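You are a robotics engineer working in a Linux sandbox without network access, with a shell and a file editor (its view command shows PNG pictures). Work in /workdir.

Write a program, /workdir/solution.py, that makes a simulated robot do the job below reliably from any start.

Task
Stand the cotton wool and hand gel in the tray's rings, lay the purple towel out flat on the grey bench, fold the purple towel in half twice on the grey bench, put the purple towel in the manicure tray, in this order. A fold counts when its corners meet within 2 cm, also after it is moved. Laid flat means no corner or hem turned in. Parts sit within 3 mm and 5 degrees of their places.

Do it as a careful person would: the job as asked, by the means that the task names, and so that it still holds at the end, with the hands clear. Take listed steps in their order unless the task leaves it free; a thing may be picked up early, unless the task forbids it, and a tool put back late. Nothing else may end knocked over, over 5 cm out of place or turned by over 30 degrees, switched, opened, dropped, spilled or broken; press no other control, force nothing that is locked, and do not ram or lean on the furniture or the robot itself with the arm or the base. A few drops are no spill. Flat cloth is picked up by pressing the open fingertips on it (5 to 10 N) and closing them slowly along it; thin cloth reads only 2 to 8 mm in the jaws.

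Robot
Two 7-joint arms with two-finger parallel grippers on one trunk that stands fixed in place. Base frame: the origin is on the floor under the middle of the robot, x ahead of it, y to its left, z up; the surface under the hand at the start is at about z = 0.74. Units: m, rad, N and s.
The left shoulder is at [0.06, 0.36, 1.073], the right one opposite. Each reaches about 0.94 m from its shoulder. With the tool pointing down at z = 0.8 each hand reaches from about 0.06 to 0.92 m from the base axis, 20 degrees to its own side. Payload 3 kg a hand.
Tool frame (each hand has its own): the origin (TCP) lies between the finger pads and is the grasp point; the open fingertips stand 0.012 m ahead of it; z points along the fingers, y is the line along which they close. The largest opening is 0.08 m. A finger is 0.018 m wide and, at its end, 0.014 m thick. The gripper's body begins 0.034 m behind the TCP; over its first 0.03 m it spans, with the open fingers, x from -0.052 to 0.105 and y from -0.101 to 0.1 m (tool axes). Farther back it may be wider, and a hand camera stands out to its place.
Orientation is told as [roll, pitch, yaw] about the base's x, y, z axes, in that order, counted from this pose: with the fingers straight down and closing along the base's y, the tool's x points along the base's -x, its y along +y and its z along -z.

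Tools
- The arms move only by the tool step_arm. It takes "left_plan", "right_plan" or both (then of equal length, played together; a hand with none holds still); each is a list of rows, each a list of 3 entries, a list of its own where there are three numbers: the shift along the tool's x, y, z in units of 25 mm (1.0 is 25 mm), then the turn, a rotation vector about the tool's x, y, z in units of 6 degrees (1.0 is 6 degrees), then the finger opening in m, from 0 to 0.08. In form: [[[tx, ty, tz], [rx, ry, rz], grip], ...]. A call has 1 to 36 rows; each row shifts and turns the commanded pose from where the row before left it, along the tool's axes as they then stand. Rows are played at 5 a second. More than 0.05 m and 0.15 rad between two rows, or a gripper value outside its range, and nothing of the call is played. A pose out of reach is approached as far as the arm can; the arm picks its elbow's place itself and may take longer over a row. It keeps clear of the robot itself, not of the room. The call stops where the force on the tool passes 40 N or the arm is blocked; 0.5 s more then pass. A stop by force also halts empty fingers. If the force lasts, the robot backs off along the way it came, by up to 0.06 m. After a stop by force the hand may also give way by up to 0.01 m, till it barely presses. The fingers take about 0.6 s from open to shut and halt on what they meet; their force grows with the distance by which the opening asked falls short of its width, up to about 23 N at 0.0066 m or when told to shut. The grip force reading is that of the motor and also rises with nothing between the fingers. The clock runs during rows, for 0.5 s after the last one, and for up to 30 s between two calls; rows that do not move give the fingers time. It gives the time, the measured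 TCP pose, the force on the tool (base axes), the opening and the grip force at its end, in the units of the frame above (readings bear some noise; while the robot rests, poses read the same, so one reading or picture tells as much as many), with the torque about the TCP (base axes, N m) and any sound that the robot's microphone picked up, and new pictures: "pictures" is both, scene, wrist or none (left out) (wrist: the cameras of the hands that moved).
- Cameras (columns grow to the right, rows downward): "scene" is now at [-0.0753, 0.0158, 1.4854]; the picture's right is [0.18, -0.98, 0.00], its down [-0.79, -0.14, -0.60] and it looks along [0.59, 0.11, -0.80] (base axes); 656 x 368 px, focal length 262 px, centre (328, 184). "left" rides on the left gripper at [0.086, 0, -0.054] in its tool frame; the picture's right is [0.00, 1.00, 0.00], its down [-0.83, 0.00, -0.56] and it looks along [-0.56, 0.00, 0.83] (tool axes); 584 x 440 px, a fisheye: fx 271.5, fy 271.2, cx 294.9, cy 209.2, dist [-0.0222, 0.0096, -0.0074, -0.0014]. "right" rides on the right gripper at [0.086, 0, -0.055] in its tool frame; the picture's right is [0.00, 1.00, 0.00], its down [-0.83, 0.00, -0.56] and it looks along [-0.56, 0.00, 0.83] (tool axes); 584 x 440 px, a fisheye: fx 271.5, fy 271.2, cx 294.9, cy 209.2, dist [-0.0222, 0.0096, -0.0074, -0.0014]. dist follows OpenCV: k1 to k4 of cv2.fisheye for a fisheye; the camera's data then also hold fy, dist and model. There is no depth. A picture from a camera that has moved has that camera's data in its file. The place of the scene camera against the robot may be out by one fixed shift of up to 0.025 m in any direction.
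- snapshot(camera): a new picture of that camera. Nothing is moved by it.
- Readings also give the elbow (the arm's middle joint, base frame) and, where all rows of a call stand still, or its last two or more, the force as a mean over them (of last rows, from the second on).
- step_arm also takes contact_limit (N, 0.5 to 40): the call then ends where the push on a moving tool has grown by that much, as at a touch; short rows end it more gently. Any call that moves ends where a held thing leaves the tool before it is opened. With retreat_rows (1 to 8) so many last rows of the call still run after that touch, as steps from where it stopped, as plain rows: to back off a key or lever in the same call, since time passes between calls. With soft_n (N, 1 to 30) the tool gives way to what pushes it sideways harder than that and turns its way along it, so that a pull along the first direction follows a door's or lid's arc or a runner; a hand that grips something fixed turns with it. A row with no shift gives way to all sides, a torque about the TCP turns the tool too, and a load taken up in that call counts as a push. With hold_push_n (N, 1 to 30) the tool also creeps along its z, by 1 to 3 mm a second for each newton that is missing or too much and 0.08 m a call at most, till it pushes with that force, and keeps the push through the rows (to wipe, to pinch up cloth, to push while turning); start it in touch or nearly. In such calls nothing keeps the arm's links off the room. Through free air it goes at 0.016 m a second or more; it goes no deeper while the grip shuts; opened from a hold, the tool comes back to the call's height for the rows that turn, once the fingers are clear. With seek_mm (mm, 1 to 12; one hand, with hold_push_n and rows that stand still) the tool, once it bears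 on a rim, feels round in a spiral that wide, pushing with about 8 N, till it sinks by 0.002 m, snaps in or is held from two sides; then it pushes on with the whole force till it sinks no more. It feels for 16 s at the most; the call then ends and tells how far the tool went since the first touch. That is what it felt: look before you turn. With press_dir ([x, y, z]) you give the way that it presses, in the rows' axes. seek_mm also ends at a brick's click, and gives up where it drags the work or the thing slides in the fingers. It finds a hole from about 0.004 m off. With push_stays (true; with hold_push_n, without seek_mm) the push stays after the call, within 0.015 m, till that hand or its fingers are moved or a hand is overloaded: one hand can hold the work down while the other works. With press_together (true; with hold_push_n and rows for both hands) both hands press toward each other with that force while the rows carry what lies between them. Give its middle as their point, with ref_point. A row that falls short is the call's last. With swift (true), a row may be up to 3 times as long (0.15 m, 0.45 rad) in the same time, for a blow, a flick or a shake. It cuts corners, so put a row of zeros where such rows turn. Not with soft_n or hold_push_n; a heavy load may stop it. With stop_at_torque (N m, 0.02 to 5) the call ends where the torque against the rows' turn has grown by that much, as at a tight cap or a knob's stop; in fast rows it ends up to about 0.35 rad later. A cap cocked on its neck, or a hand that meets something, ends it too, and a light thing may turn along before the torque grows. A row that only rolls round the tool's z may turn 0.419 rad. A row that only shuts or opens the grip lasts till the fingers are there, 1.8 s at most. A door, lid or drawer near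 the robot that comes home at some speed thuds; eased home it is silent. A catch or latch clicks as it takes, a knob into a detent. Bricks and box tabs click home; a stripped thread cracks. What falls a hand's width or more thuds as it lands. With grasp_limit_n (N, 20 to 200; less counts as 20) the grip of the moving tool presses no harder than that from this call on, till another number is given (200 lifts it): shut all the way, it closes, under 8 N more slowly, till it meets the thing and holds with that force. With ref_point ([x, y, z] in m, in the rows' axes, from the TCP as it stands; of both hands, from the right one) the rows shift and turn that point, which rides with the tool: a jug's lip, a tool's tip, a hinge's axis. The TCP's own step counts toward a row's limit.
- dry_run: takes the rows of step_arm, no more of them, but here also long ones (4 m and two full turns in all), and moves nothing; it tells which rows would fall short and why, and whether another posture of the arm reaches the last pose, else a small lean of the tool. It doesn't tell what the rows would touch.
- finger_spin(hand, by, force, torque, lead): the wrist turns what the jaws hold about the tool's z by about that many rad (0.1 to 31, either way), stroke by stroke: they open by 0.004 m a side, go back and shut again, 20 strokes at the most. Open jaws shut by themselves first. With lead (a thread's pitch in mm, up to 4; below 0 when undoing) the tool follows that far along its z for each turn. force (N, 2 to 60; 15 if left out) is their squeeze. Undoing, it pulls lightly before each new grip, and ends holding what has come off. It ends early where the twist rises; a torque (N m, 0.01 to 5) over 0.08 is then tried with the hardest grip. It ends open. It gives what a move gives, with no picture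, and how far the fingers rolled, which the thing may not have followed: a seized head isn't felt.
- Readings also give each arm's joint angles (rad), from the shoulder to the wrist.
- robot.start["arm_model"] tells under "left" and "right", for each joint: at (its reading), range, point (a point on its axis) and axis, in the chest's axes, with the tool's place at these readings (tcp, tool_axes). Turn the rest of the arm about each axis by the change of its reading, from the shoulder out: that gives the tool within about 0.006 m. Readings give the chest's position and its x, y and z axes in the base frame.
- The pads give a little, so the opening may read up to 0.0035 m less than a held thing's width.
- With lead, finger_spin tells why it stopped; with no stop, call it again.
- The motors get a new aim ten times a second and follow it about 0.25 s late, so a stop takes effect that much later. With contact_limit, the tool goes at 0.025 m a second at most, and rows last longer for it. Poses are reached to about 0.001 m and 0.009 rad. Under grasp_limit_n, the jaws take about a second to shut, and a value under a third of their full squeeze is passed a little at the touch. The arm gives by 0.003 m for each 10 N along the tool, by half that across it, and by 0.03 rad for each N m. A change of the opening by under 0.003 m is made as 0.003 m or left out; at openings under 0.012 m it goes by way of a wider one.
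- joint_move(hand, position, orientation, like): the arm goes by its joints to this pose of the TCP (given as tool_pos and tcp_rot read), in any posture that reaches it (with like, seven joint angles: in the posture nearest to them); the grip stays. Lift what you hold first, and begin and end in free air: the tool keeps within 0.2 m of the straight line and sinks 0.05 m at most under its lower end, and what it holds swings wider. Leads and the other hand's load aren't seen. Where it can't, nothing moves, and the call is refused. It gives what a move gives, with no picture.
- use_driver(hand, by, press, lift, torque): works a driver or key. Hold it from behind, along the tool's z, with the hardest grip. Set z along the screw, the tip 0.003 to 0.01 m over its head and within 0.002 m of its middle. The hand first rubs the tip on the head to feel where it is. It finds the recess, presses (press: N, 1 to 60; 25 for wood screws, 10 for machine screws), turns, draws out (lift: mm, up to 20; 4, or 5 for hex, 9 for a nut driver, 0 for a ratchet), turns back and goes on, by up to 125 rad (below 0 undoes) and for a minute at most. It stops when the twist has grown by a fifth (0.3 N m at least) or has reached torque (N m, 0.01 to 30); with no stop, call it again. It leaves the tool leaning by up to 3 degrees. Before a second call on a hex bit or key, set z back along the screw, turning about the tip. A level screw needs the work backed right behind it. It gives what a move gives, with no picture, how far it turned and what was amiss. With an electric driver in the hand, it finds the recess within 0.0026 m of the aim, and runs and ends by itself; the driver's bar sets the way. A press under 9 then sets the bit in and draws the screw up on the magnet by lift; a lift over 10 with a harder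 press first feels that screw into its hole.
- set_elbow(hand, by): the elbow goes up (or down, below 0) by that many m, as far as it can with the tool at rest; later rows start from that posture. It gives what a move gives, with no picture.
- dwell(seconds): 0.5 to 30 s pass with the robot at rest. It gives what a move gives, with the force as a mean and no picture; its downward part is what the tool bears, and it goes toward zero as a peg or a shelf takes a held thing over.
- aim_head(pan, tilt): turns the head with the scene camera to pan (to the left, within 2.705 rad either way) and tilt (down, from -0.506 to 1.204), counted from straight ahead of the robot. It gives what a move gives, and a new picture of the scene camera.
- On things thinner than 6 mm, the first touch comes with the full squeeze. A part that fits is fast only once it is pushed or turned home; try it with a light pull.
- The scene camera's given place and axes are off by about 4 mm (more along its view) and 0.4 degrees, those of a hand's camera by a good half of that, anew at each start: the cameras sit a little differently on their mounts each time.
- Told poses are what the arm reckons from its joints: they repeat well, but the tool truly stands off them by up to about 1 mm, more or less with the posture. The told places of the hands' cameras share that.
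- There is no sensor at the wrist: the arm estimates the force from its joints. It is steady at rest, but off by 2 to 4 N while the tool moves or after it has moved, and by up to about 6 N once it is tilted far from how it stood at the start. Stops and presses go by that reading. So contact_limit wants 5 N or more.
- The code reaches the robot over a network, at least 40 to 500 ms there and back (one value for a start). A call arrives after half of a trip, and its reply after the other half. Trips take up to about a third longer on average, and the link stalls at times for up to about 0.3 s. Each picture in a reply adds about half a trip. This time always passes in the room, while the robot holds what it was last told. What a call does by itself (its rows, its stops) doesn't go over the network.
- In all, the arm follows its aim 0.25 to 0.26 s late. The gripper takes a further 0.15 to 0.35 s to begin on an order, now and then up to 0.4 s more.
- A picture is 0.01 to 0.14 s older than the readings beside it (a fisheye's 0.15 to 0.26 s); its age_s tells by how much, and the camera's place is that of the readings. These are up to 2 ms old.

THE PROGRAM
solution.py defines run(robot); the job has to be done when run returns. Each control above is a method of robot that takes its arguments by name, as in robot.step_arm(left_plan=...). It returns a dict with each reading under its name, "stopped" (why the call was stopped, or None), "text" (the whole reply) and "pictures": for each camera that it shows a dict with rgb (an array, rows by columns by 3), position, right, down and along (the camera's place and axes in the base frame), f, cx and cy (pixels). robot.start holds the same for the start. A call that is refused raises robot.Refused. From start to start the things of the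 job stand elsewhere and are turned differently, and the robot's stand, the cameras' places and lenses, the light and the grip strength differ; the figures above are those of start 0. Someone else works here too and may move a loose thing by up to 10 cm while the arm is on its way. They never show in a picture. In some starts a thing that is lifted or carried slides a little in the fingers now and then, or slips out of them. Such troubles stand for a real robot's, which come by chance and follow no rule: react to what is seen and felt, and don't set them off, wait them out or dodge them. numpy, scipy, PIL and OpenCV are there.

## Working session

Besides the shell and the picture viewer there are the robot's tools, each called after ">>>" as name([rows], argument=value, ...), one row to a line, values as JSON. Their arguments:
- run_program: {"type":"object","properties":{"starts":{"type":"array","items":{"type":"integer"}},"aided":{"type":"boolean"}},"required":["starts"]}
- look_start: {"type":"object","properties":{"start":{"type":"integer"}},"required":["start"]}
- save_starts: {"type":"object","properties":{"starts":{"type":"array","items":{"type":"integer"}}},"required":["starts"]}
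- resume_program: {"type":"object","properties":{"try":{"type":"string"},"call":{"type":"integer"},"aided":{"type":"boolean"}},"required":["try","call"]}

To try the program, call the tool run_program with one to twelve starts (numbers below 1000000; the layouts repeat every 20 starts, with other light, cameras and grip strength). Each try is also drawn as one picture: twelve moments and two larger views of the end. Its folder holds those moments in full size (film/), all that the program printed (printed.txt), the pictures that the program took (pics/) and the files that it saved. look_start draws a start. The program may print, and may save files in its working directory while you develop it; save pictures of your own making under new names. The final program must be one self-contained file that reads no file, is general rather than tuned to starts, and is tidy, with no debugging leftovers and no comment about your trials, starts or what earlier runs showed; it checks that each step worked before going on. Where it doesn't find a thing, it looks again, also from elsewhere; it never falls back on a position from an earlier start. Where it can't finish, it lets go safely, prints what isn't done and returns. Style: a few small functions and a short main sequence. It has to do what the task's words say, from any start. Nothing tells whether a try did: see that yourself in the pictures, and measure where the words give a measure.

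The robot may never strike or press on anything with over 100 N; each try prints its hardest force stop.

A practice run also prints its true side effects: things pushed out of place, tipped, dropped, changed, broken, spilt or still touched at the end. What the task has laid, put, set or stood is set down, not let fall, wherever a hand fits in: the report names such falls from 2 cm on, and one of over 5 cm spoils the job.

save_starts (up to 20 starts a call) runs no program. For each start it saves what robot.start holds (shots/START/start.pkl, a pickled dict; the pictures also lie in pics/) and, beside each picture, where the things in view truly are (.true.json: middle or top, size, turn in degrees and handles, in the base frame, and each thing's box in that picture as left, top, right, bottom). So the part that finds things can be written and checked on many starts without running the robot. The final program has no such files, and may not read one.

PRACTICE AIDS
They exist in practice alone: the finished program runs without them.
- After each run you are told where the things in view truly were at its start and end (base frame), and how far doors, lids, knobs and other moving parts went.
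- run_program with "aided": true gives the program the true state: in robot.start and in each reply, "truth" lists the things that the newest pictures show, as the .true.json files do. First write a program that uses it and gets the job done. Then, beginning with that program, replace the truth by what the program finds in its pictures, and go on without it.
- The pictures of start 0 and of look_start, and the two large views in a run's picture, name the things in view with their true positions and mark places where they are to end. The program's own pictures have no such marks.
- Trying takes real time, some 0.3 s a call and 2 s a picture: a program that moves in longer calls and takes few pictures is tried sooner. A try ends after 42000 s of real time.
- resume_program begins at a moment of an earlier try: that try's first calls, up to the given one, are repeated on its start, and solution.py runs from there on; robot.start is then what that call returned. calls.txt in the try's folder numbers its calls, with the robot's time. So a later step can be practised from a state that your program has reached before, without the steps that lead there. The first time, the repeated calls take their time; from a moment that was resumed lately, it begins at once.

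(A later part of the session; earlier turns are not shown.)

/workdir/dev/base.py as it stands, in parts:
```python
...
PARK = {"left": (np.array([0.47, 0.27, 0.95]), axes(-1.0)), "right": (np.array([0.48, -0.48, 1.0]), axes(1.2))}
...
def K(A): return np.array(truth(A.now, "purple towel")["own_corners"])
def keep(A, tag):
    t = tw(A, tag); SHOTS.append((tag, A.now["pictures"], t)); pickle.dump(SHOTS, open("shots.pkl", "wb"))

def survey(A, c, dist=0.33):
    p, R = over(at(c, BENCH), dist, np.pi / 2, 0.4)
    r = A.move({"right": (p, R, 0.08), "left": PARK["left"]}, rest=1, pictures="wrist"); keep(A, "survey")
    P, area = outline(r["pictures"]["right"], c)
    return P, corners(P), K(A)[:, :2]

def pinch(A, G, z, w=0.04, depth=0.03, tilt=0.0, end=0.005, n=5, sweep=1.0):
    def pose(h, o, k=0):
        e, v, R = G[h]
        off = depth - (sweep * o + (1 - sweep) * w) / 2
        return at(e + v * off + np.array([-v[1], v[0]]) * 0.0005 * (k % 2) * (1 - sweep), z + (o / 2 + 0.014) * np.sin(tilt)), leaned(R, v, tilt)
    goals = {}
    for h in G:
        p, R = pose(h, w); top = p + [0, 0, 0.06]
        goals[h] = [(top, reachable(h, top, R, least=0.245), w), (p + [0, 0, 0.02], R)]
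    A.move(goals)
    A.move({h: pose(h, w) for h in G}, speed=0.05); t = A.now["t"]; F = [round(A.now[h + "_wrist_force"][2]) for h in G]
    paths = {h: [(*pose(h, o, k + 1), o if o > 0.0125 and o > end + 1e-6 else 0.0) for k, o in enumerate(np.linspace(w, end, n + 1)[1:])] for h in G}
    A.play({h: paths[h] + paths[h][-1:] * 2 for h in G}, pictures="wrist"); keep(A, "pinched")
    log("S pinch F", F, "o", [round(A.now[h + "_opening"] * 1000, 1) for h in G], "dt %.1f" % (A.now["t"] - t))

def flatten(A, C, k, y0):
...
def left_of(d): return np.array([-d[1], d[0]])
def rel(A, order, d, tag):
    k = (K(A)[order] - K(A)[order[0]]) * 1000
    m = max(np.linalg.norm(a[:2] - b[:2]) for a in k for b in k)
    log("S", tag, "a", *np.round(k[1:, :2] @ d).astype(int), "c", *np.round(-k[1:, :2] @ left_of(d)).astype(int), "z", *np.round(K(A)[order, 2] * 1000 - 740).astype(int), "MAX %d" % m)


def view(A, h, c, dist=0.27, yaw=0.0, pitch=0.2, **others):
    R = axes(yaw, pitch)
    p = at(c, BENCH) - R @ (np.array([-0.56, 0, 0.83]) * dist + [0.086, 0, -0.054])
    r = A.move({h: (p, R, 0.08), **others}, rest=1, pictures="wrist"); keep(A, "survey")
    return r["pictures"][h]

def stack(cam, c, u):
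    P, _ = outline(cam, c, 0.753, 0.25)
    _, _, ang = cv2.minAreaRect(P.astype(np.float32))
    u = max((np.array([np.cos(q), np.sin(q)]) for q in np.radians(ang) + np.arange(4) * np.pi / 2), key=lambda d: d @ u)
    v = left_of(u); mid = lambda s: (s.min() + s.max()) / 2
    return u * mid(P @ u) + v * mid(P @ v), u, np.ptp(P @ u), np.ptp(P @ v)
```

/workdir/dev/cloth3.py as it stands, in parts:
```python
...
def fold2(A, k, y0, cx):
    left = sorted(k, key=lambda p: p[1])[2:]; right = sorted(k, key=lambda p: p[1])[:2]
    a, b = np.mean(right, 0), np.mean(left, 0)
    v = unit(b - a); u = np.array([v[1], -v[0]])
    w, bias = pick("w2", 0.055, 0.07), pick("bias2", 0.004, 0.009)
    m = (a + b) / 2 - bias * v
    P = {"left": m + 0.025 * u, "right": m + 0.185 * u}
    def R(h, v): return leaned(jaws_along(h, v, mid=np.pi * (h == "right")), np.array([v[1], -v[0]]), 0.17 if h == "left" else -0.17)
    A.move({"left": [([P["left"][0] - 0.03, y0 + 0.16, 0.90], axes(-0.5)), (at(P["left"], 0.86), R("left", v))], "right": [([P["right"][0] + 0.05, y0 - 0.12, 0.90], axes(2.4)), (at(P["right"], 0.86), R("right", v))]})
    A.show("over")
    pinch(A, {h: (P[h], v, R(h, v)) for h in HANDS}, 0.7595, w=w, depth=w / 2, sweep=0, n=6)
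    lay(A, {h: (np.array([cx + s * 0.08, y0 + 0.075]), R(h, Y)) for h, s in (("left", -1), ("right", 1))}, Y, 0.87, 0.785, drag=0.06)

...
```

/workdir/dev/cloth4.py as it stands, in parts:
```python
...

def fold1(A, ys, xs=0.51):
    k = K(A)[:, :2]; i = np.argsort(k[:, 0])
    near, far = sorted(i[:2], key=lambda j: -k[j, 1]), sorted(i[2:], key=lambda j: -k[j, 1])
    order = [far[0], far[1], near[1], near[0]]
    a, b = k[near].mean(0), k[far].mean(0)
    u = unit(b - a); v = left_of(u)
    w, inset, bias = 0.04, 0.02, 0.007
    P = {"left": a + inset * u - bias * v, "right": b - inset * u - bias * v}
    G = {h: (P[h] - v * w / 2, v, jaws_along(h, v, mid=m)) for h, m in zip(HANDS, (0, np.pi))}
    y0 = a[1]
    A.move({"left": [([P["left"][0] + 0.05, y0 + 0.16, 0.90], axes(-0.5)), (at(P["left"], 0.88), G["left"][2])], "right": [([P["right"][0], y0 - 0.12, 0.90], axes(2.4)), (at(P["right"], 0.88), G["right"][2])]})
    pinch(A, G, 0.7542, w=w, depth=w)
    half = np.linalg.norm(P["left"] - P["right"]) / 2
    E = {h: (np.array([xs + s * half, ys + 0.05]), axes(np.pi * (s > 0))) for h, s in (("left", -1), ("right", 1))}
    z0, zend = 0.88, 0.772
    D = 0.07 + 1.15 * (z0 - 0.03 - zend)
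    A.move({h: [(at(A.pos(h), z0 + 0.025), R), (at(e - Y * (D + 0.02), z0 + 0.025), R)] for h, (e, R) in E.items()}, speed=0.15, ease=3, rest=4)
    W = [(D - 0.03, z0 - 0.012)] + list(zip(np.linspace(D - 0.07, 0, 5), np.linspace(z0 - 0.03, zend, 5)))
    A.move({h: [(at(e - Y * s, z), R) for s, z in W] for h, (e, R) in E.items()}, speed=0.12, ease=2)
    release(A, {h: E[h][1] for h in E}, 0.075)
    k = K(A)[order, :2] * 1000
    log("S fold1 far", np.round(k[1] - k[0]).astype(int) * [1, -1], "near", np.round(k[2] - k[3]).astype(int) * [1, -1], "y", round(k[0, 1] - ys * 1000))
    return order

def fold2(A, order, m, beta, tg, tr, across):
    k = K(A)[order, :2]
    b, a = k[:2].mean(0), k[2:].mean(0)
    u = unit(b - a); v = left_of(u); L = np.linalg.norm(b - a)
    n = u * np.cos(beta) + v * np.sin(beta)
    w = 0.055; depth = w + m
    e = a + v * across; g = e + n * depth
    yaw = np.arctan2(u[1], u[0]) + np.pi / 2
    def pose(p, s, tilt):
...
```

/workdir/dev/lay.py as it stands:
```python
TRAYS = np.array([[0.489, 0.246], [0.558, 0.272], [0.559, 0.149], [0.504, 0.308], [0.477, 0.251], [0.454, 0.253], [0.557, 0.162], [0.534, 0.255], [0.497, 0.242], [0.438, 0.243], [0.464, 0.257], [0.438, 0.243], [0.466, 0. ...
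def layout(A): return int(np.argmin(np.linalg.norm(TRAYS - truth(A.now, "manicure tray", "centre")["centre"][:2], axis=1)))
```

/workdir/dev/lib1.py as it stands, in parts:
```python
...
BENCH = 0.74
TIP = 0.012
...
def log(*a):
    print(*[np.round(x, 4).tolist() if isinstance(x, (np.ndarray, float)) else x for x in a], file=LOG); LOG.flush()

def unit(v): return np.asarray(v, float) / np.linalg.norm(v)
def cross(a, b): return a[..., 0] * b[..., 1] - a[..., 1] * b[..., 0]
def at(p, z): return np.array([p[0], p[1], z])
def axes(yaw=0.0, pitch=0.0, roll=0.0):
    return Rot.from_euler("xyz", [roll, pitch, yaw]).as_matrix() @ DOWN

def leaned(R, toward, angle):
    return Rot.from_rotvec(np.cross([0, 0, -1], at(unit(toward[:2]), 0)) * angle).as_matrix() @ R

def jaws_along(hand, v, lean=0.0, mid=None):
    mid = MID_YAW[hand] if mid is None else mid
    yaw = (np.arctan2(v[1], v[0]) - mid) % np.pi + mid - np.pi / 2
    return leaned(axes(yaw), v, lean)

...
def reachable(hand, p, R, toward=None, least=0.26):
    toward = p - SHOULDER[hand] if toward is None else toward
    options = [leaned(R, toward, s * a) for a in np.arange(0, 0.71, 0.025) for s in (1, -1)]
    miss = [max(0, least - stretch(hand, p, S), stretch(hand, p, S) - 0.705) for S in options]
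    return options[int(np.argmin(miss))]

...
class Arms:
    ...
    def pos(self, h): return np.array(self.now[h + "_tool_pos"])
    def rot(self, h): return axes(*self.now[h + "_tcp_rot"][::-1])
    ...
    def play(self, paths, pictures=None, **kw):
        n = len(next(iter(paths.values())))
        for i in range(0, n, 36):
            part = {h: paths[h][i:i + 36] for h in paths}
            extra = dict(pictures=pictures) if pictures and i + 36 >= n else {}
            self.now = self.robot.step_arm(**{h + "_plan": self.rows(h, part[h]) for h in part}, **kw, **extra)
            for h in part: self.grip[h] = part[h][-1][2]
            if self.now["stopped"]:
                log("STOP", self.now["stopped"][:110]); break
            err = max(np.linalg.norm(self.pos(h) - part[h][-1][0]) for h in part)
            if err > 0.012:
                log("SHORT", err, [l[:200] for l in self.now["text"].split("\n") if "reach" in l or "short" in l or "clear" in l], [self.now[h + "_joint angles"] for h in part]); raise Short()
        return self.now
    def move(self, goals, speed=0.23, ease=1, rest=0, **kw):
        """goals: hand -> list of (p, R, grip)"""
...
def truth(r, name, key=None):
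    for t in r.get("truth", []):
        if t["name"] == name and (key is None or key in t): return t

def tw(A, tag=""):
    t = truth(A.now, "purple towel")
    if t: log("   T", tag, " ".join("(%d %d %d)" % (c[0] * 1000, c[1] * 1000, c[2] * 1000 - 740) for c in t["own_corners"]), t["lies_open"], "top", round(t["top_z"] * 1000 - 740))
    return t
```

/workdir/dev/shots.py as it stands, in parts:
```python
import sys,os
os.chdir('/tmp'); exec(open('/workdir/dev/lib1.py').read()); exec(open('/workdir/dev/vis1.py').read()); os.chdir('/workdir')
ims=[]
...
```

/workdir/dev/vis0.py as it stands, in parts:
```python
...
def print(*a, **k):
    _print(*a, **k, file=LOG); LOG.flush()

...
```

View /workdir/dev/v.png

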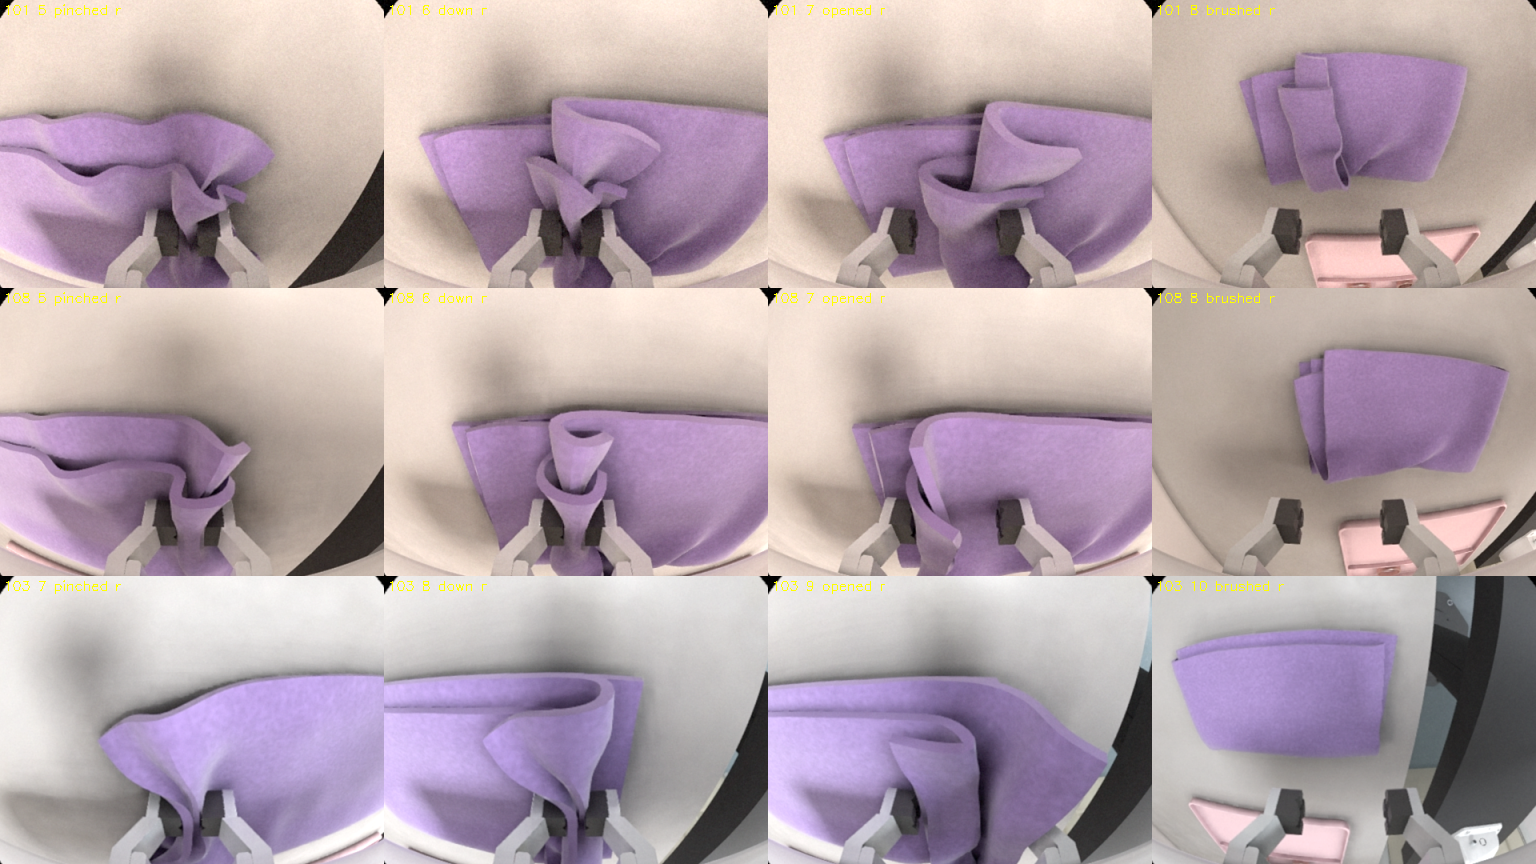

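```bash
cd /workdir; python3 - <<'E'
import re
s=open('dev/lib1.py').read()
s=s.replace('if err > 0.012:','if err > 0.025:')
open('dev/lib1.py','w').write(s)
b=open('dev/base.py').read()
b=b.replace('''    A.play({h: paths[h] + paths[h][-1:] * 2 for h in G}, pictures="wrist"); keep(A, "pinched")
''','''    A.play({h: paths[h] + paths[h][-1:] * 2 for h in G})
    A.play({h: paths[h][-1:] for h in G}, pictures="wrist"); keep(A, "pinched")
''')
open('dev/base.py','w').write(b)
c=open('dev/cloth4.py').read()
f1=c[c.index('def fold1('):c.index('def fold2(')]
f1=f1.replace('w, inset, bias = 0.04, 0.02, 0.007','w, inset, bias = 0.05, 0.025, 0.007').replace('(P[h] - v * w / 2, v,','(P[h], v,').replace('pinch(A, G, 0.7542, w=w, depth=w)','pinch(A, G, 0.7545, w=w, depth=w / 2, sweep=0, n=6)')
open('dev/cloth5.py','w').write(f1+'''
def fold2(A, order, depth, tr, across, delta):
    k = K(A)[order, :2]
    b, a = k[:2].mean(0), k[2:].mean(0)
    u = unit(b - a); v = left_of(u)
    w, tg = depth + 0.008, 0.12
    g = a + v * across + u * depth
    R = axes(np.arctan2(u[1], u[0]) + np.pi / 2)
    A.move({"left": [([0.40, a[1] + 0.3, 0.95], axes(-0.5)), PARK["left"]], "right": [([0.62, a[1] - 0.1, 0.92], axes(2.0)), (at(g - u * w / 2, 0.83), R)]})
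    S = leaned(R, u, tg); jaw = at(u * np.cos(tg), np.sin(tg))
    tip = at(g, BENCH + 0.0005 + (depth + 0.014) * np.sin(tg))
    def closing(o): return tip - jaw * o / 2 - S[:, 2] * TIP, S
    p = closing(w)[0]
    A.move({"right": (p + [0, 0, 0.025], S, w)}); A.move({"right": (p, S)}, speed=0.05); F = round(A.now["right_wrist_force"][2])
    path = [(*closing(o), o if o > 0.0125 else 0.0) for o in np.linspace(w, 0.008, 8)[1:]]
    A.play({"right": path + path[-1:] * 2}, pictures="wrist"); keep(A, "pinched")
    log("S F", F, round(A.now["right_wrist_force"][2]), "o", round(A.now["right_opening"] * 1000, 1), "z", *np.round(K(A)[order, 2][2:] * 1000 - 740).astype(int))
    k0 = K(A)[order[0], :2]; b = K(A)[order[:2], :2].mean(0)
    T = b - u * (depth - delta) + v * across
    M, r = (g + T) / 2, np.linalg.norm(g - T) / 2
    d = unit(T - g)
    way = [(20, 0.95), (50, 0.87), (90, 0.88), (125, 0.94), (150, 0.98), (168, 1.0)]
    pts = [(at(M - d * r * f * np.cos(np.radians(q)), 0.765 + r * f * np.sin(np.radians(q))), leaned(R, u, np.interp(q, [20, 125], [tg, -tr]))) for q, f in way] + [(at(T, 0.778), leaned(R, u, -tr))]
    A.move({"right": [(p, reachable("right", p, S, X, 0.24)) for p, S in pts]}, speed=0.14, ease=2, pictures="wrist"); keep(A, "down")
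    log("S o", round(A.now["right_opening"] * 1000, 1), "drag", np.round((K(A)[order[0], :2] - k0) * 1000).astype(int), "tilt %.2f" % np.arccos(-A.rot("right")[2, 2]))
    p = A.pos("right"); U = at(u, 0)
    A.move({"right": (p + 0.012 * U, leaned(R, u, -min(tr, 0.1)), 0.04)}, speed=0.02, rest=1, pictures="wrist"); keep(A, "opened")
    pts = [p + 0.07 * U, p + 0.082 * U + [0, 0, 0.025], p + 0.02 * U + [0, 0, 0.12]]
    A.move({"right": [(q, reachable("right", q, R, X, 0.25)) for q in pts]}, speed=0.08, rest=1, pictures="wrist"); keep(A, "brushed"); rel(A, order, u, "brushed")
    return u

def transfer(A, order, comp, u, w, zc, tilt):
    c = K(A)[:, :2].mean(0) - 0.11 * u + 0.07 * left_of(u)
    c, u, ln, wd = stack(view(A, "left", c - 0.02 * u, pitch=0.0, right=PARK["right"]), c, u)
    e = c - u * ln / 2; log("S size %d %d" % (ln * 1000, wd * 1000))
    C = np.array(comp["top"][:2]); d = np.array([-np.sin(np.radians(comp["yaw"])), np.cos(np.radians(comp["yaw"]))]); d *= np.sign(d[0])
    S = C + d * (0.165 + 0.025)
    def P(e, u, z):
        p = at(e + 0.05 * u, z); return p, reachable("left", p, axes(np.arctan2(u[1], u[0])), u)
    A.move({"left": [P(e, u, 0.81)]}); A.move({"left": P(e, u, 0.767)}, speed=0.06); F = round(A.now["left_wrist_force"][2])
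    s = max(0.0, (S - e) @ d)
    A.move({"left": [P(e + d * s * 0.8, unit(u + d), 0.767), P(e + d * s + (S - e - d * s) * 0.3, d, 0.767), P(S, d, 0.767)]}, speed=0.1, ease=2)
    A.move({"left": P(S, d, 0.82)}, speed=0.1); rel(A, order, d, "staged")
    c, u, ln, wd = stack(view(A, "left", S + 0.05 * d, pitch=0.0), S + 0.11 * d, d); e = c - u * ln / 2
    log("S F", F, "miss", np.round((e - S) * 1000).astype(int), "deg %.0f" % np.degrees(cross(d, u)), "size %d %d" % (ln * 1000, wd * 1000))
    R = jaws_along("left", u, mid=0)
    pinch(A, {"left": (e + u * (0.014 + w / 2), u, R)}, 0.766, w=w, depth=w / 2, sweep=0, end=0.014, n=5); rel(A, order, d, "pinched")
    R = jaws_along("left", d, mid=0)
    def Q(s, z, t): p = at(C + d * s, z); return p, reachable("left", p, leaned(R, d, t), d, 0.25)
    s0 = (A.pos("left")[:2] - C) @ d
    A.move({"left": [Q(s0 - 0.01, 0.795, tilt / 2), Q(s0 - 0.035, zc, tilt), Q(0.10, zc, tilt)]}, speed=0.07, ease=2, pictures="wrist"); keep(A, "midway"); rel(A, order, d, "mid")
    A.move({"left": [Q(0.0, zc - 0.015, tilt), Q(-0.05, 0.79, 0.1), Q(-0.07, 0.783, 0), Q(-0.06, 0.776, 0)]}, speed=0.07, ease=2, pictures="wrist"); keep(A, "in"); rel(A, order, d, "in")
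    path = [(*Q(-0.06 - (o - 0.016) / 2, 0.776, 0), o) for o in np.linspace(0.016, w, 7)[1:]]
    A.play({"left": path + path[-1:] * 2})
    A.move({"left": [Q(-0.085, 0.81, 0), Q(-0.05, 0.90, 0)]}, speed=0.08, rest=1, pictures="wrist"); keep(A, "out"); rel(A, order, d, "FINAL")
    c, u, ln, wd = stack(view(A, "left", C + 0.03 * d), C, d)
    log("S at", np.round(np.array([(c - C) @ d, (c - C) @ left_of(d)]) * 1000).astype(int), "deg %.0f" % np.degrees(cross(d, u)), "size %d %d" % (ln * 1000, wd * 1000), "tray", np.round((np.array(truth(A.now, "manicure tray", "top")["top"][:2]) - C) * 1000).astype(int))
''')
open('dev/e13.py','w').write('''
PAR = {1: (0.036, 0, 0.055, 0.825, 0.0), 3: (0.036, 0.5, 0.055, 0.825, 0.4), 4: (0.044, 0, 0.07, 0.825, 0.0), 8: (0.044, 0.5, 0.07, 0.825, 0.4),
       10: (0.036, 0.5, 0.055, 0.84, 0.0), 15: (0.044, 0.5, 0.055, 0.84, 0.4), 16: (0.036, 0, 0.055, 0.812, 0.4), 18: (0.044, 0, 0.07, 0.84, 0.4)}
def run(robot):
    A = Arms(robot); t0 = time.time(); lay = layout(A)
    c = np.array(tw(A)["centre"]); off = truth(A.now, "grey bench")["top"][1] + 0.31; y0 = off - 0.115
    comp = truth(A.now, "manicure tray", "top")
    try:
        P, C, k = survey(A, c + [-0.03, -0.04, 0], 0.28)
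        flatten(A, C, k, y0)
        if truth(A.now, "purple towel")["lies_open"] < 0.95: return
        log("== fold1")
        order = fold1(A, -0.06 + 0.6 * off); log("== fold2")
        if np.linalg.norm(K(A)[order[2]] - K(A)[order[3]]) > 0.05: return
        par = PAR[lay]; log("S", par)
        u = fold2(A, order, par[0], par[1], 0.045, -0.012); log("== transfer")
        transfer(A, order, comp, u, *par[2:])
    except Short: pass
    log("wall", time.time() - t0)
''')
E
cat dev/lib1.py dev/vis1.py dev/lay.py dev/base.py dev/cloth5.py dev/e13.py > solution.py
cat > dev/fake.py <<'E'
# crude offline stand-in: catches crashes and rows that are too long / out of the reach band
import sys,pickle,json,glob,os,numpy as np
from scipy.spatial.transform import Rotation as Rot
os.chdir('/tmp'); ns={}; exec(open('/workdir/solution.py').read(),ns)
class Fake:
    class Refused(Exception): pass
    def __init__(s,n):
        s.start=pickle.load(open(f'/workdir/shots/{n}/start.pkl','rb')); s.now=dict(s.start)
        s.now['truth']=s.start['truth']=json.load(open(glob.glob(f'/workdir/shots/{n}/pics/*scene.true.json')[0]))['things']; s.n=0
    def step_arm(s,left_plan=None,right_plan=None,**kw):
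        s.now=dict(s.now); s.n+=1
        for h,plan in (('left',left_plan),('right',right_plan)):
            if plan is None: continue
            assert 1<=len(plan)<=36
            p=np.array(s.now[h+'_tool_pos']); R=ns['axes'](*s.now[h+'_tcp_rot'][::-1]); lo,hi=9,0
            for t,r,g in plan:
                assert np.linalg.norm(t)*0.025<=0.05 and np.linalg.norm(r)*np.radians(6)<=0.15 and 0<=g<=0.08,(s.n,t,r,g)
                p=p+R@np.array(t)*0.025; R=R@Rot.from_rotvec(np.array(r)*np.radians(6)).as_matrix()
                d=ns['stretch'](h,p,R); lo,hi=min(lo,d),max(hi,d)
            if lo<0.235 or hi>0.71: print('call',s.n,h,'d %.3f..%.3f'%(lo,hi),p.round(3))
            s.now[h+'_tool_pos']=p.tolist(); s.now[h+'_tcp_rot']=Rot.from_matrix(R@ns['DOWN']).as_euler('xyz').tolist(); s.now[h+'_opening']=g
        s.now['stopped']=None; s.now['text']=''; s.now['t']+=1
        return s.now
E
cat > /tmp/f.py <<'E'
exec(open('/workdir/dev/fake.py').read())
for n in (1,3,4,8,10,15,16,18):
    R=Fake(n); A=ns['Arms'](R); print('layout',n)
    t=ns['truth'](A.now,'purple towel'); off=ns['truth'](A.now,'grey bench')['top'][1]+.31; ys=-.06+.6*off
    ns['keep']=lambda *a:None
    t['own_corners']=[[.755,off-.25,.743],[.755,off+.02,.743],[.32,off+.02,.743],[.32,off-.25,.743]]
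    A.move({'left':([.7,off,.88],ns['axes'](-np.pi/2)),'right':([.7,off-.24,.88],ns['axes'](np.pi/2))})
    order=ns['fold1'](A,ys)
    t['own_corners']=[[.727,ys-.07,.743]]*2+[[.293,ys-.07,.743]]*2
    par=ns['PAR'][n]; u=ns['fold2'](A,order,par[0],par[1],.045,-.012)
    t['own_corners']=[[.727,ys-.07,.743]]*4
    ns['stack']=lambda cam,c,u:(np.array(c[:2]),u,.225,.14)
    ns['transfer'](A,order,ns['truth'](A.now,'manicure tray','top'),u,*par[2:])
E
python3 /tmp/f.py
```

```text
layout 1
layout 3
layout 4
layout 8
layout 10
layout 15
layout 16
layout 18
```

>>> run_program(starts=[101,103,104,108,110,115,116,118], aided=true)

```text
start 101: the program ran to its end; ended at 101 s after 40 calls; force stops 0; side effects: none; picture: runs/019_start101/film.png
truly, at the start (base frame, m): manicure tray middle [0.558, 0.272, 0.75], turned -90.0 degrees; cotton wool jar middle [0.533, 0.51, 0.774], turned -100.0 degrees; hand gel bottle middle [0.43, 0.478, 0.784], turned -105.0 degrees; purple towel middle [0.51, -0.133, 0.76], its own corners [[0.564, -0.098, 0.743], [0.498, -0.03, 0.743], [0.402, -0.053, 0.745], [0.455, -0.313, 0.753]], 35% lying open; grey bench top [0.647, -0.31, 0.74], turned 90.0 degrees; manicure tray top [0.559, 0.228, 0.744], turned 90.0 degrees; yellow powder jar middle [0.611, -0.39, 0.761], turned -90.0 degrees; black powder jar middle [0.546, -0.39, 0.761], turned -90.0 degrees; green lacquer bottle middle [0.676, -0.39, 0.774], turned -90.0 degrees; red lacquer bottle middle [0.741, -0.39, 0.774], turned -90.0 degrees; beige powder jar middle [0.611, -0.455, 0.761], turned -90.0 degrees; purple powder jar middle [0.546, -0.455, 0.761], turned -90.0 degrees; orange lacquer bottle middle [0.676, -0.455, 0.774], turned -90.0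 degrees; blue lacquer bottle middle [0.741, -0.455, 0.774], turned -90.0 degrees; stepped side middle [0.639, -0.519, 0.801], turned -90.0 degrees; stepped side middle [0.639, -0.571, 0.801], turned -90.0 degrees
truly, at the end (base frame, m): manicure tray middle [0.558, 0.272, 0.75], turned -90.0 degrees; cotton wool jar middle [0.533, 0.51, 0.774], turned -100.0 degrees; hand gel bottle middle [0.43, 0.478, 0.784], turned -105.0 degrees; purple towel middle [0.569, 0.228, 0.757], its own corners [[0.668, 0.161, 0.757], [0.655, 0.165, 0.771], [0.698, 0.169, 0.748], [0.667, 0.175, 0.754]], 25% lying open; grey bench top [0.647, -0.31, 0.74], turned 90.0 degrees; manicure tray top [0.559, 0.228, 0.744], turned 90.0 degrees; purple powder jar middle [0.546, -0.455, 0.761], turned -90.0 degrees; black powder jar middle [0.546, -0.39, 0.761], turned -90.0 degrees; beige powder jar middle [0.611, -0.455, 0.761], turned -90.0 degrees; stepped side middle [0.639, -0.519, 0.801], turned -90.0 degrees; yellow powder jar middle [0.611, -0.39, 0.761], turned -90.0 degrees; stepped side middle [0.639, -0.571, 0.801], turned -90.0 degrees; slotted block middle [0.639, -0.545, 0.748], turned -90.0 degrees; orange lacquer bottle middle [0.676, -0.455, 0.774], turned -90.0 degrees; silver glitter pot middle [0.551, -0.665, 0.753], turned -90.0 degrees; green lacquer bottle middle [0.676, -0.39, 0.774], turned -90.0 degrees

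start 103: the program ran to its end; ended at 102 s after 40 calls; force stops 0; side effects: none; picture: runs/019_start103/film.png
truly, at the start (base frame, m): manicure tray middle [0.504, 0.308, 0.75], turned -96.0 degrees; cotton wool jar middle [0.5, 0.557, 0.774], turned -74.0 degrees; hand gel bottle middle [0.411, 0.505, 0.784], turned -104.0 degrees; purple towel middle [0.499, -0.025, 0.761], its own corners [[0.56, 0.004, 0.743], [0.517, 0.081, 0.743], [0.413, 0.075, 0.745], [0.415, -0.188, 0.753]], 33% lying open; grey bench top [0.647, -0.26, 0.74], turned 90.0 degrees; manicure tray top [0.5, 0.265, 0.744], turned 84.0 degrees; black powder jar middle [0.546, -0.34, 0.761], turned -90.0 degrees; yellow powder jar middle [0.611, -0.34, 0.761], turned -90.0 degrees; green lacquer bottle middle [0.676, -0.34, 0.774], turned -90.0 degrees; purple powder jar middle [0.546, -0.405, 0.761], turned -90.0 degrees; beige powder jar middle [0.611, -0.405, 0.761], turned -90.0 degrees; red lacquer bottle middle [0.741, -0.34, 0.774], turned -90.0 degrees; orange lacquer bottle middle [0.676, -0.405, 0.774], turned -90.0 degrees; blue lacquer bottle middle [0.741, -0.405, 0.774], turned -90.0 degrees; stepped side middle [0.639, -0.469, 0.801], turned -90.0 degrees
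truly, at the end (base frame, m): manicure tray middle [0.504, 0.308, 0.75], turned -96.0 degrees; cotton wool jar middle [0.5, 0.557, 0.774], turned -74.0 degrees; hand gel bottle middle [0.411, 0.505, 0.784], turned -104.0 degrees; purple towel middle [0.502, 0.263, 0.757], its own corners [[0.59, 0.189, 0.762], [0.573, 0.196, 0.768], [0.625, 0.192, 0.75], [0.598, 0.181, 0.758]], 26% lying open; grey bench top [0.647, -0.26, 0.74], turned 90.0 degrees; manicure tray top [0.5, 0.265, 0.744], turned 84.0 degrees; purple powder jar middle [0.546, -0.405, 0.761], turned -90.0 degrees; stepped side middle [0.639, -0.469, 0.801], turned -90.0 degrees; stepped side middle [0.639, -0.521, 0.801], turned -90.0 degrees; beige powder jar middle [0.611, -0.405, 0.761], turned -90.0 degrees; black powder jar middle [0.546, -0.34, 0.761], turned -90.0 degrees; silver glitter pot middle [0.551, -0.615, 0.753], turned -90.0 degrees; slotted block middle [0.639, -0.495, 0.748], turned -90.0 degrees; yellow powder jar middle [0.611, -0.34, 0.761], turned -90.0 degrees; orange lacquer bottle middle [0.676, -0.405, 0.774], turned -90.0 degrees; gold glitter pot middle [0.551, -0.685, 0.753], turned -90.0 degrees

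start 104: the program ran to its end; ended at 103 s after 40 calls; force stops 0; side effects: none; picture: runs/019_start104/film.png
truly, at the start (base frame, m): manicure tray middle [0.477, 0.251, 0.75], turned -93.0 degrees; cotton wool jar middle [0.539, 0.506, 0.774], turned -76.0 degrees; hand gel bottle middle [0.425, 0.469, 0.784], turned -102.0 degrees; purple towel middle [0.506, -0.053, 0.761], its own corners [[0.56, -0.017, 0.743], [0.492, 0.046, 0.743], [0.395, 0.026, 0.748], [0.457, -0.232, 0.75]], 33% lying open; grey bench top [0.647, -0.31, 0.74], turned 90.0 degrees; manicure tray top [0.475, 0.207, 0.744], turned 87.0 degrees; black powder jar middle [0.546, -0.39, 0.761], turned -90.0 degrees; yellow powder jar middle [0.611, -0.39, 0.761], turned -90.0 degrees; green lacquer bottle middle [0.676, -0.39, 0.774], turned -90.0 degrees; red lacquer bottle middle [0.741, -0.39, 0.774], turned -90.0 degrees
truly, at the end (base frame, m): manicure tray middle [0.477, 0.251, 0.75], turned -93.0 degrees; cotton wool jar middle [0.539, 0.506, 0.774], turned -76.0 degrees; hand gel bottle middle [0.425, 0.469, 0.784], turned -102.0 degrees; purple towel middle [0.455, 0.21, 0.757], its own corners [[0.558, 0.134, 0.759], [0.54, 0.145, 0.77], [0.565, 0.151, 0.747], [0.555, 0.137, 0.747]], 27% lying open; grey bench top [0.647, -0.31, 0.74], turned 90.0 degrees; manicure tray top [0.475, 0.207, 0.744], turned 87.0 degrees; purple powder jar middle [0.546, -0.455, 0.761], turned -90.0 degrees; black powder jar middle [0.546, -0.39, 0.761], turned -90.0 degrees; beige powder jar middle [0.611, -0.455, 0.761], turned -90.0 degrees; stepped side middle [0.639, -0.519, 0.801], turned -90.0 degrees; yellow powder jar middle [0.611, -0.39, 0.761], turned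 -90.0 degrees; stepped side middle [0.639, -0.571, 0.801], turned -90.0 degrees; slotted block middle [0.639, -0.545, 0.748], turned -90.0 degrees; orange lacquer bottle middle [0.676, -0.455, 0.774], turned -90.0 degrees; silver glitter pot middle [0.551, -0.665, 0.753], turned -90.0 degrees; green lacquer bottle middle [0.676, -0.39, 0.774], turned -90.0 degrees

start 108: the program ran to its end; ended at 103 s after 40 calls; force stops 0; side effects: none; picture: runs/019_start108/film.png
truly, at the start (base frame, m): manicure tray middle [0.497, 0.242, 0.75], turned -81.0 degrees; cotton wool jar middle [0.497, 0.507, 0.774], turned -90.0 degrees; hand gel bottle middle [0.431, 0.454, 0.784], turned -81.0 degrees; purple towel middle [0.455, -0.073, 0.763], its own corners [[0.521, -0.055, 0.743], [0.478, 0.027, 0.743], [0.355, 0.022, 0.745], [0.354, -0.227, 0.753]], 34% lying open; grey bench top [0.647, -0.31, 0.74], turned 90.0 degrees; manicure tray top [0.504, 0.199, 0.744], turned 99.0 degrees; yellow powder jar middle [0.611, -0.39, 0.761], turned -90.0 degrees; black powder jar middle [0.546, -0.39, 0.761], turned -90.0 degrees; green lacquer bottle middle [0.676, -0.39, 0.774], turned -90.0 degrees; red lacquer bottle middle [0.741, -0.39, 0.774], turned -90.0 degrees; beige powder jar middle [0.611, -0.455, 0.761], turned -90.0 degrees; purple powder jar middle [0.546, -0.455, 0.761], turned -90.0 degrees; orange lacquer bottle middle [0.676, -0.455, 0.774], turned -90.0 degrees; blue lacquer bottle middle [0.741, -0.455, 0.774], turned -90.0 degrees
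truly, at the end (base frame, m): manicure tray middle [0.497, 0.242, 0.75], turned -81.0 degrees; cotton wool jar middle [0.497, 0.507, 0.774], turned -90.0 degrees; hand gel bottle middle [0.431, 0.454, 0.784], turned -81.0 degrees; purple towel middle [0.49, 0.193, 0.757], its own corners [[0.598, 0.144, 0.762], [0.582, 0.146, 0.771], [0.609, 0.147, 0.75], [0.609, 0.14, 0.76]], 26% lying open; grey bench top [0.647, -0.31, 0.74], turned 90.0 degrees; manicure tray top [0.504, 0.199, 0.744], turned 99.0 degrees; purple powder jar middle [0.546, -0.455, 0.761], turned -90.0 degrees; black powder jar middle [0.546, -0.39, 0.761], turned -90.0 degrees; beige powder jar middle [0.611, -0.455, 0.761], turned -90.0 degrees; stepped side middle [0.639, -0.519, 0.801], turned -90.0 degrees; yellow powder jar middle [0.611, -0.39, 0.761], turned -90.0 degrees; stepped side middle [0.639, -0.571, 0.801], turned -90.0 degrees; slotted block middle [0.639, -0.545, 0.748], turned -90.0 degrees; orange lacquer bottle middle [0.676, -0.455, 0.774], turned -90.0 degrees; silver glitter pot middle [0.551, -0.665, 0.753], turned -90.0 degrees; green lacquer bottle middle [0.676, -0.39, 0.774], turned -90.0 degrees

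start 110: the program ran to its end; ended at 118 s after 40 calls; force stops 0; side effects: none; picture: runs/019_start110/film.png
truly, at the start (base frame, m): manicure tray middle [0.464, 0.257, 0.75], turned -99.0 degrees; cotton wool jar middle [0.504, 0.5, 0.774], turned -93.0 degrees; hand gel bottle middle [0.411, 0.483, 0.784], turned -97.0 degrees; purple towel middle [0.486, -0.085, 0.761], its own corners [[0.553, -0.063, 0.743], [0.502, 0.017, 0.743], [0.419, 0.033, 0.758], [0.378, -0.227, 0.752]], 33% lying open; grey bench top [0.647, -0.31, 0.74], turned 90.0 degrees; manicure tray top [0.457, 0.214, 0.744], turned 81.0 degrees; black powder jar middle [0.546, -0.39, 0.761], turned -90.0 degrees; yellow powder jar middle [0.611, -0.39, 0.761], turned -90.0 degrees; green lacquer bottle middle [0.676, -0.39, 0.774], turned -90.0 degrees; red lacquer bottle middle [0.741, -0.39, 0.774], turned -90.0 degrees; purple powder jar middle [0.546, -0.455, 0.761], turned -90.0 degrees; beige powder jar middle [0.611, -0.455, 0.761], turned -90.0 degrees; orange lacquer bottle middle [0.676, -0.455, 0.774], turned -90.0 degrees
truly, at the end (base frame, m): manicure tray middle [0.464, 0.257, 0.75], turned -99.0 degrees; cotton wool jar middle [0.504, 0.5, 0.774], turned -93.0 degrees; hand gel bottle middle [0.411, 0.483, 0.784], turned -97.0 degrees; purple towel middle [0.447, 0.217, 0.756], its own corners [[0.546, 0.139, 0.763], [0.531, 0.142, 0.772], [0.545, 0.146, 0.75], [0.544, 0.137, 0.755]], 26% lying open; grey bench top [0.647, -0.31, 0.74], turned 90.0 degrees; manicure tray top [0.457, 0.214, 0.744], turned 81.0 degrees; purple powder jar middle [0.546, -0.455, 0.761], turned -90.0 degrees; black powder jar middle [0.546, -0.39, 0.761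], turned -90.0 degrees; beige powder jar middle [0.611, -0.455, 0.761], turned -90.0 degrees; stepped side middle [0.639, -0.519, 0.801], turned -90.0 degrees; yellow powder jar middle [0.611, -0.39, 0.761], turned -90.0 degrees; stepped side middle [0.639, -0.571, 0.801], turned -90.0 degrees; slotted block middle [0.639, -0.545, 0.748], turned -90.0 degrees; orange lacquer bottle middle [0.676, -0.455, 0.774], turned -90.0 degrees; silver glitter pot middle [0.551, -0.665, 0.753], turned -90.0 degrees; green lacquer bottle middle [0.676, -0.39, 0.774], turned -90.0 degrees

start 115: the program ran to its end; ended at 111 s after 40 calls; force stops 0; side effects: none; picture: runs/019_start115/film.png
truly, at the start (base frame, m): manicure tray middle [0.491, 0.269, 0.75], turned -88.0 degrees; cotton wool jar middle [0.501, 0.473, 0.774], turned -78.0 degrees; hand gel bottle middle [0.404, 0.49, 0.784], turned -73.0 degrees; purple towel middle [0.476, -0.181, 0.761], its own corners [[0.525, -0.136, 0.743], [0.457, -0.076, 0.743], [0.359, -0.113, 0.745], [0.446, -0.361, 0.753]], 34% lying open; grey bench top [0.647, -0.31, 0.74], turned 90.0 degrees; manicure tray top [0.492, 0.225, 0.744], turned 92.0 degrees; green lacquer bottle middle [0.676, -0.39, 0.774], turned -90.0 degrees; yellow powder jar middle [0.611, -0.39, 0.761], turned -90.0 degrees; red lacquer bottle middle [0.741, -0.39, 0.774], turned -90.0 degrees; black powder jar middle [0.546, -0.39, 0.761], turned -90.0 degrees; orange lacquer bottle middle [0.676, -0.455, 0.774], turned -90.0 degrees; beige powder jar middle [0.611, -0.455, 0.761], turned -90.0 degrees; blue lacquer bottle middle [0.741, -0.455, 0.774], turned -90.0 degrees; purple powder jar middle [0.546, -0.455, 0.761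], turned -90.0 degrees; stepped side middle [0.639, -0.519, 0.801], turned -90.0 degrees
truly, at the end (base frame, m): manicure tray middle [0.491, 0.269, 0.75], turned -88.0 degrees; cotton wool jar middle [0.501, 0.473, 0.774], turned -78.0 degrees; hand gel bottle middle [0.404, 0.49, 0.784], turned -73.0 degrees; purple towel middle [0.495, 0.212, 0.762], its own corners [[0.556, 0.158, 0.747], [0.483, 0.141, 0.747], [0.649, 0.266, 0.757], [0.604, 0.252, 0.747]], 29% lying open; grey bench top [0.647, -0.31, 0.74], turned 90.0 degrees; manicure tray top [0.492, 0.225, 0.744], turned 92.0 degrees; purple powder jar middle [0.546, -0.455, 0.761], turned -90.0 degrees; black powder jar middle [0.546, -0.39, 0.761], turned -90.0 degrees; beige powder jar middle [0.611, -0.455, 0.761], turned -90.0 degrees; stepped side middle [0.639, -0.519, 0.801], turned -90.0 degrees; yellow powder jar middle [0.611, -0.39, 0.761], turned -90.0 degrees; stepped side middle [0.639, -0.571, 0.801], turned -90.0 degrees; slotted block middle [0.639, -0.545, 0.748], turned -90.0 degrees; orange lacquer bottle middle [0.676, -0.455, 0.774], turned -90.0 degrees; silver glitter pot middle [0.551, -0.665, 0.753], turned -90.0 degrees; green lacquer bottle middle [0.676, -0.39, 0.774], turned -90.0 degrees

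start 116: the program ran to its end; ended at 104 s after 40 calls; force stops 0; side effects: none; picture: runs/019_start116/film.png
truly, at the start (base frame, m): manicure tray middle [0.485, 0.267, 0.75], turned -90.0 degrees; cotton wool jar middle [0.492, 0.48, 0.774], turned -97.0 degrees; hand gel bottle middle [0.402, 0.473, 0.784], turned -60.0 degrees; purple towel middle [0.519, -0.044, 0.761], its own corners [[0.586, -0.026, 0.743], [0.543, 0.05, 0.743], [0.462, 0.066, 0.744], [0.396, -0.163, 0.754]], 31% lying open; grey bench top [0.647, -0.31, 0.74], turned 90.0 degrees; manicure tray top [0.485, 0.224, 0.744], turned 90.0 degrees; black powder jar middle [0.546, -0.39, 0.761], turned -90.0 degrees; yellow powder jar middle [0.611, -0.39, 0.761], turned -90.0 degrees; green lacquer bottle middle [0.676, -0.39, 0.774], turned -90.0 degrees; purple powder jar middle [0.546, -0.455, 0.761], turned -90.0 degrees; beige powder jar middle [0.611, -0.455, 0.761], turned -90.0 degrees; red lacquer bottle middle [0.741, -0.39, 0.774], turned -90.0 degrees; orange lacquer bottle middle [0.676, -0.455, 0.774], turned -90.0 degrees
truly, at the end (base frame, m): manicure tray middle [0.485, 0.267, 0.75], turned -90.0 degrees; cotton wool jar middle [0.492, 0.48, 0.774], turned -97.0 degrees; hand gel bottle middle [0.402, 0.473, 0.784], turned -60.0 degrees; purple towel middle [0.473, 0.224, 0.757], its own corners [[0.579, 0.16, 0.765], [0.564, 0.161, 0.766], [0.581, 0.165, 0.747], [0.579, 0.154, 0.756]], 26% lying open; grey bench top [0.647, -0.31, 0.74], turned 90.0 degrees; manicure tray top [0.485, 0.224, 0.744], turned 90.0 degrees; purple powder jar middle [0.546, -0.455, 0.761], turned -90.0 degrees; black powder jar middle [0.546, -0.39, 0.761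], turned -90.0 degrees; beige powder jar middle [0.611, -0.455, 0.761], turned -90.0 degrees; stepped side middle [0.639, -0.519, 0.801], turned -90.0 degrees; yellow powder jar middle [0.611, -0.39, 0.761], turned -90.0 degrees; stepped side middle [0.639, -0.571, 0.801], turned -90.0 degrees; slotted block middle [0.639, -0.545, 0.748], turned -90.0 degrees; orange lacquer bottle middle [0.676, -0.455, 0.774], turned -90.0 degrees; silver glitter pot middle [0.551, -0.665, 0.753], turned -90.0 degrees; green lacquer bottle middle [0.676, -0.39, 0.774], turned -90.0 degrees

start 118: the program ran to its end; ended at 105 s after 40 calls; force stops 0; side effects: none; picture: runs/019_start118/film.png
truly, at the start (base frame, m): manicure tray middle [0.509, 0.267, 0.75], turned -95.0 degrees; cotton wool jar middle [0.51, 0.498, 0.774], turned -68.0 degrees; hand gel bottle middle [0.417, 0.498, 0.784], turned -95.0 degrees; purple towel middle [0.515, -0.133, 0.761], its own corners [[0.563, -0.097, 0.743], [0.503, -0.029, 0.743], [0.405, -0.058, 0.745], [0.472, -0.313, 0.753]], 34% lying open; grey bench top [0.647, -0.31, 0.74], turned 90.0 degrees; manicure tray top [0.505, 0.224, 0.744], turned 85.0 degrees; black powder jar middle [0.546, -0.39, 0.761], turned -90.0 degrees; yellow powder jar middle [0.611, -0.39, 0.761], turned -90.0 degrees; green lacquer bottle middle [0.676, -0.39, 0.774], turned -90.0 degrees; purple powder jar middle [0.546, -0.455, 0.761], turned -90.0 degrees; beige powder jar middle [0.611, -0.455, 0.761], turned -90.0 degrees; orange lacquer bottle middle [0.676, -0.455, 0.774], turned -90.0 degrees; red lacquer bottle middle [0.741, -0.39, 0.774], turned -90.0 degrees; stepped side middle [0.639, -0.519, 0.801], turned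 -90.0 degrees
truly, at the end (base frame, m): manicure tray middle [0.509, 0.267, 0.75], turned -95.0 degrees; cotton wool jar middle [0.51, 0.498, 0.774], turned -68.0 degrees; hand gel bottle middle [0.417, 0.498, 0.784], turned -95.0 degrees; purple towel middle [0.498, 0.225, 0.758], its own corners [[0.592, 0.15, 0.762], [0.577, 0.162, 0.774], [0.613, 0.158, 0.747], [0.597, 0.158, 0.759]], 25% lying open; grey bench top [0.647, -0.31, 0.74], turned 90.0 degrees; manicure tray top [0.505, 0.224, 0.744], turned 85.0 degrees; purple powder jar middle [0.546, -0.455, 0.761], turned -90.0 degrees; black powder jar middle [0.546, -0.39, 0.761], turned -90.0 degrees; beige powder jar middle [0.611, -0.455, 0.761], turned -90.0 degrees; stepped side middle [0.639, -0.519, 0.801], turned -90.0 degrees; yellow powder jar middle [0.611, -0.39, 0.761], turned -90.0 degrees; stepped side middle [0.639, -0.571, 0.801], turned -90.0 degrees; slotted block middle [0.639, -0.545, 0.748], turned -90.0 degrees; orange lacquer bottle middle [0.676, -0.455, 0.774], turned -90.0 degrees; silver glitter pot middle [0.551, -0.665, 0.753], turned -90.0 degrees; green lacquer bottle middle [0.676, -0.39, 0.774], turned -90.0 degrees
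```

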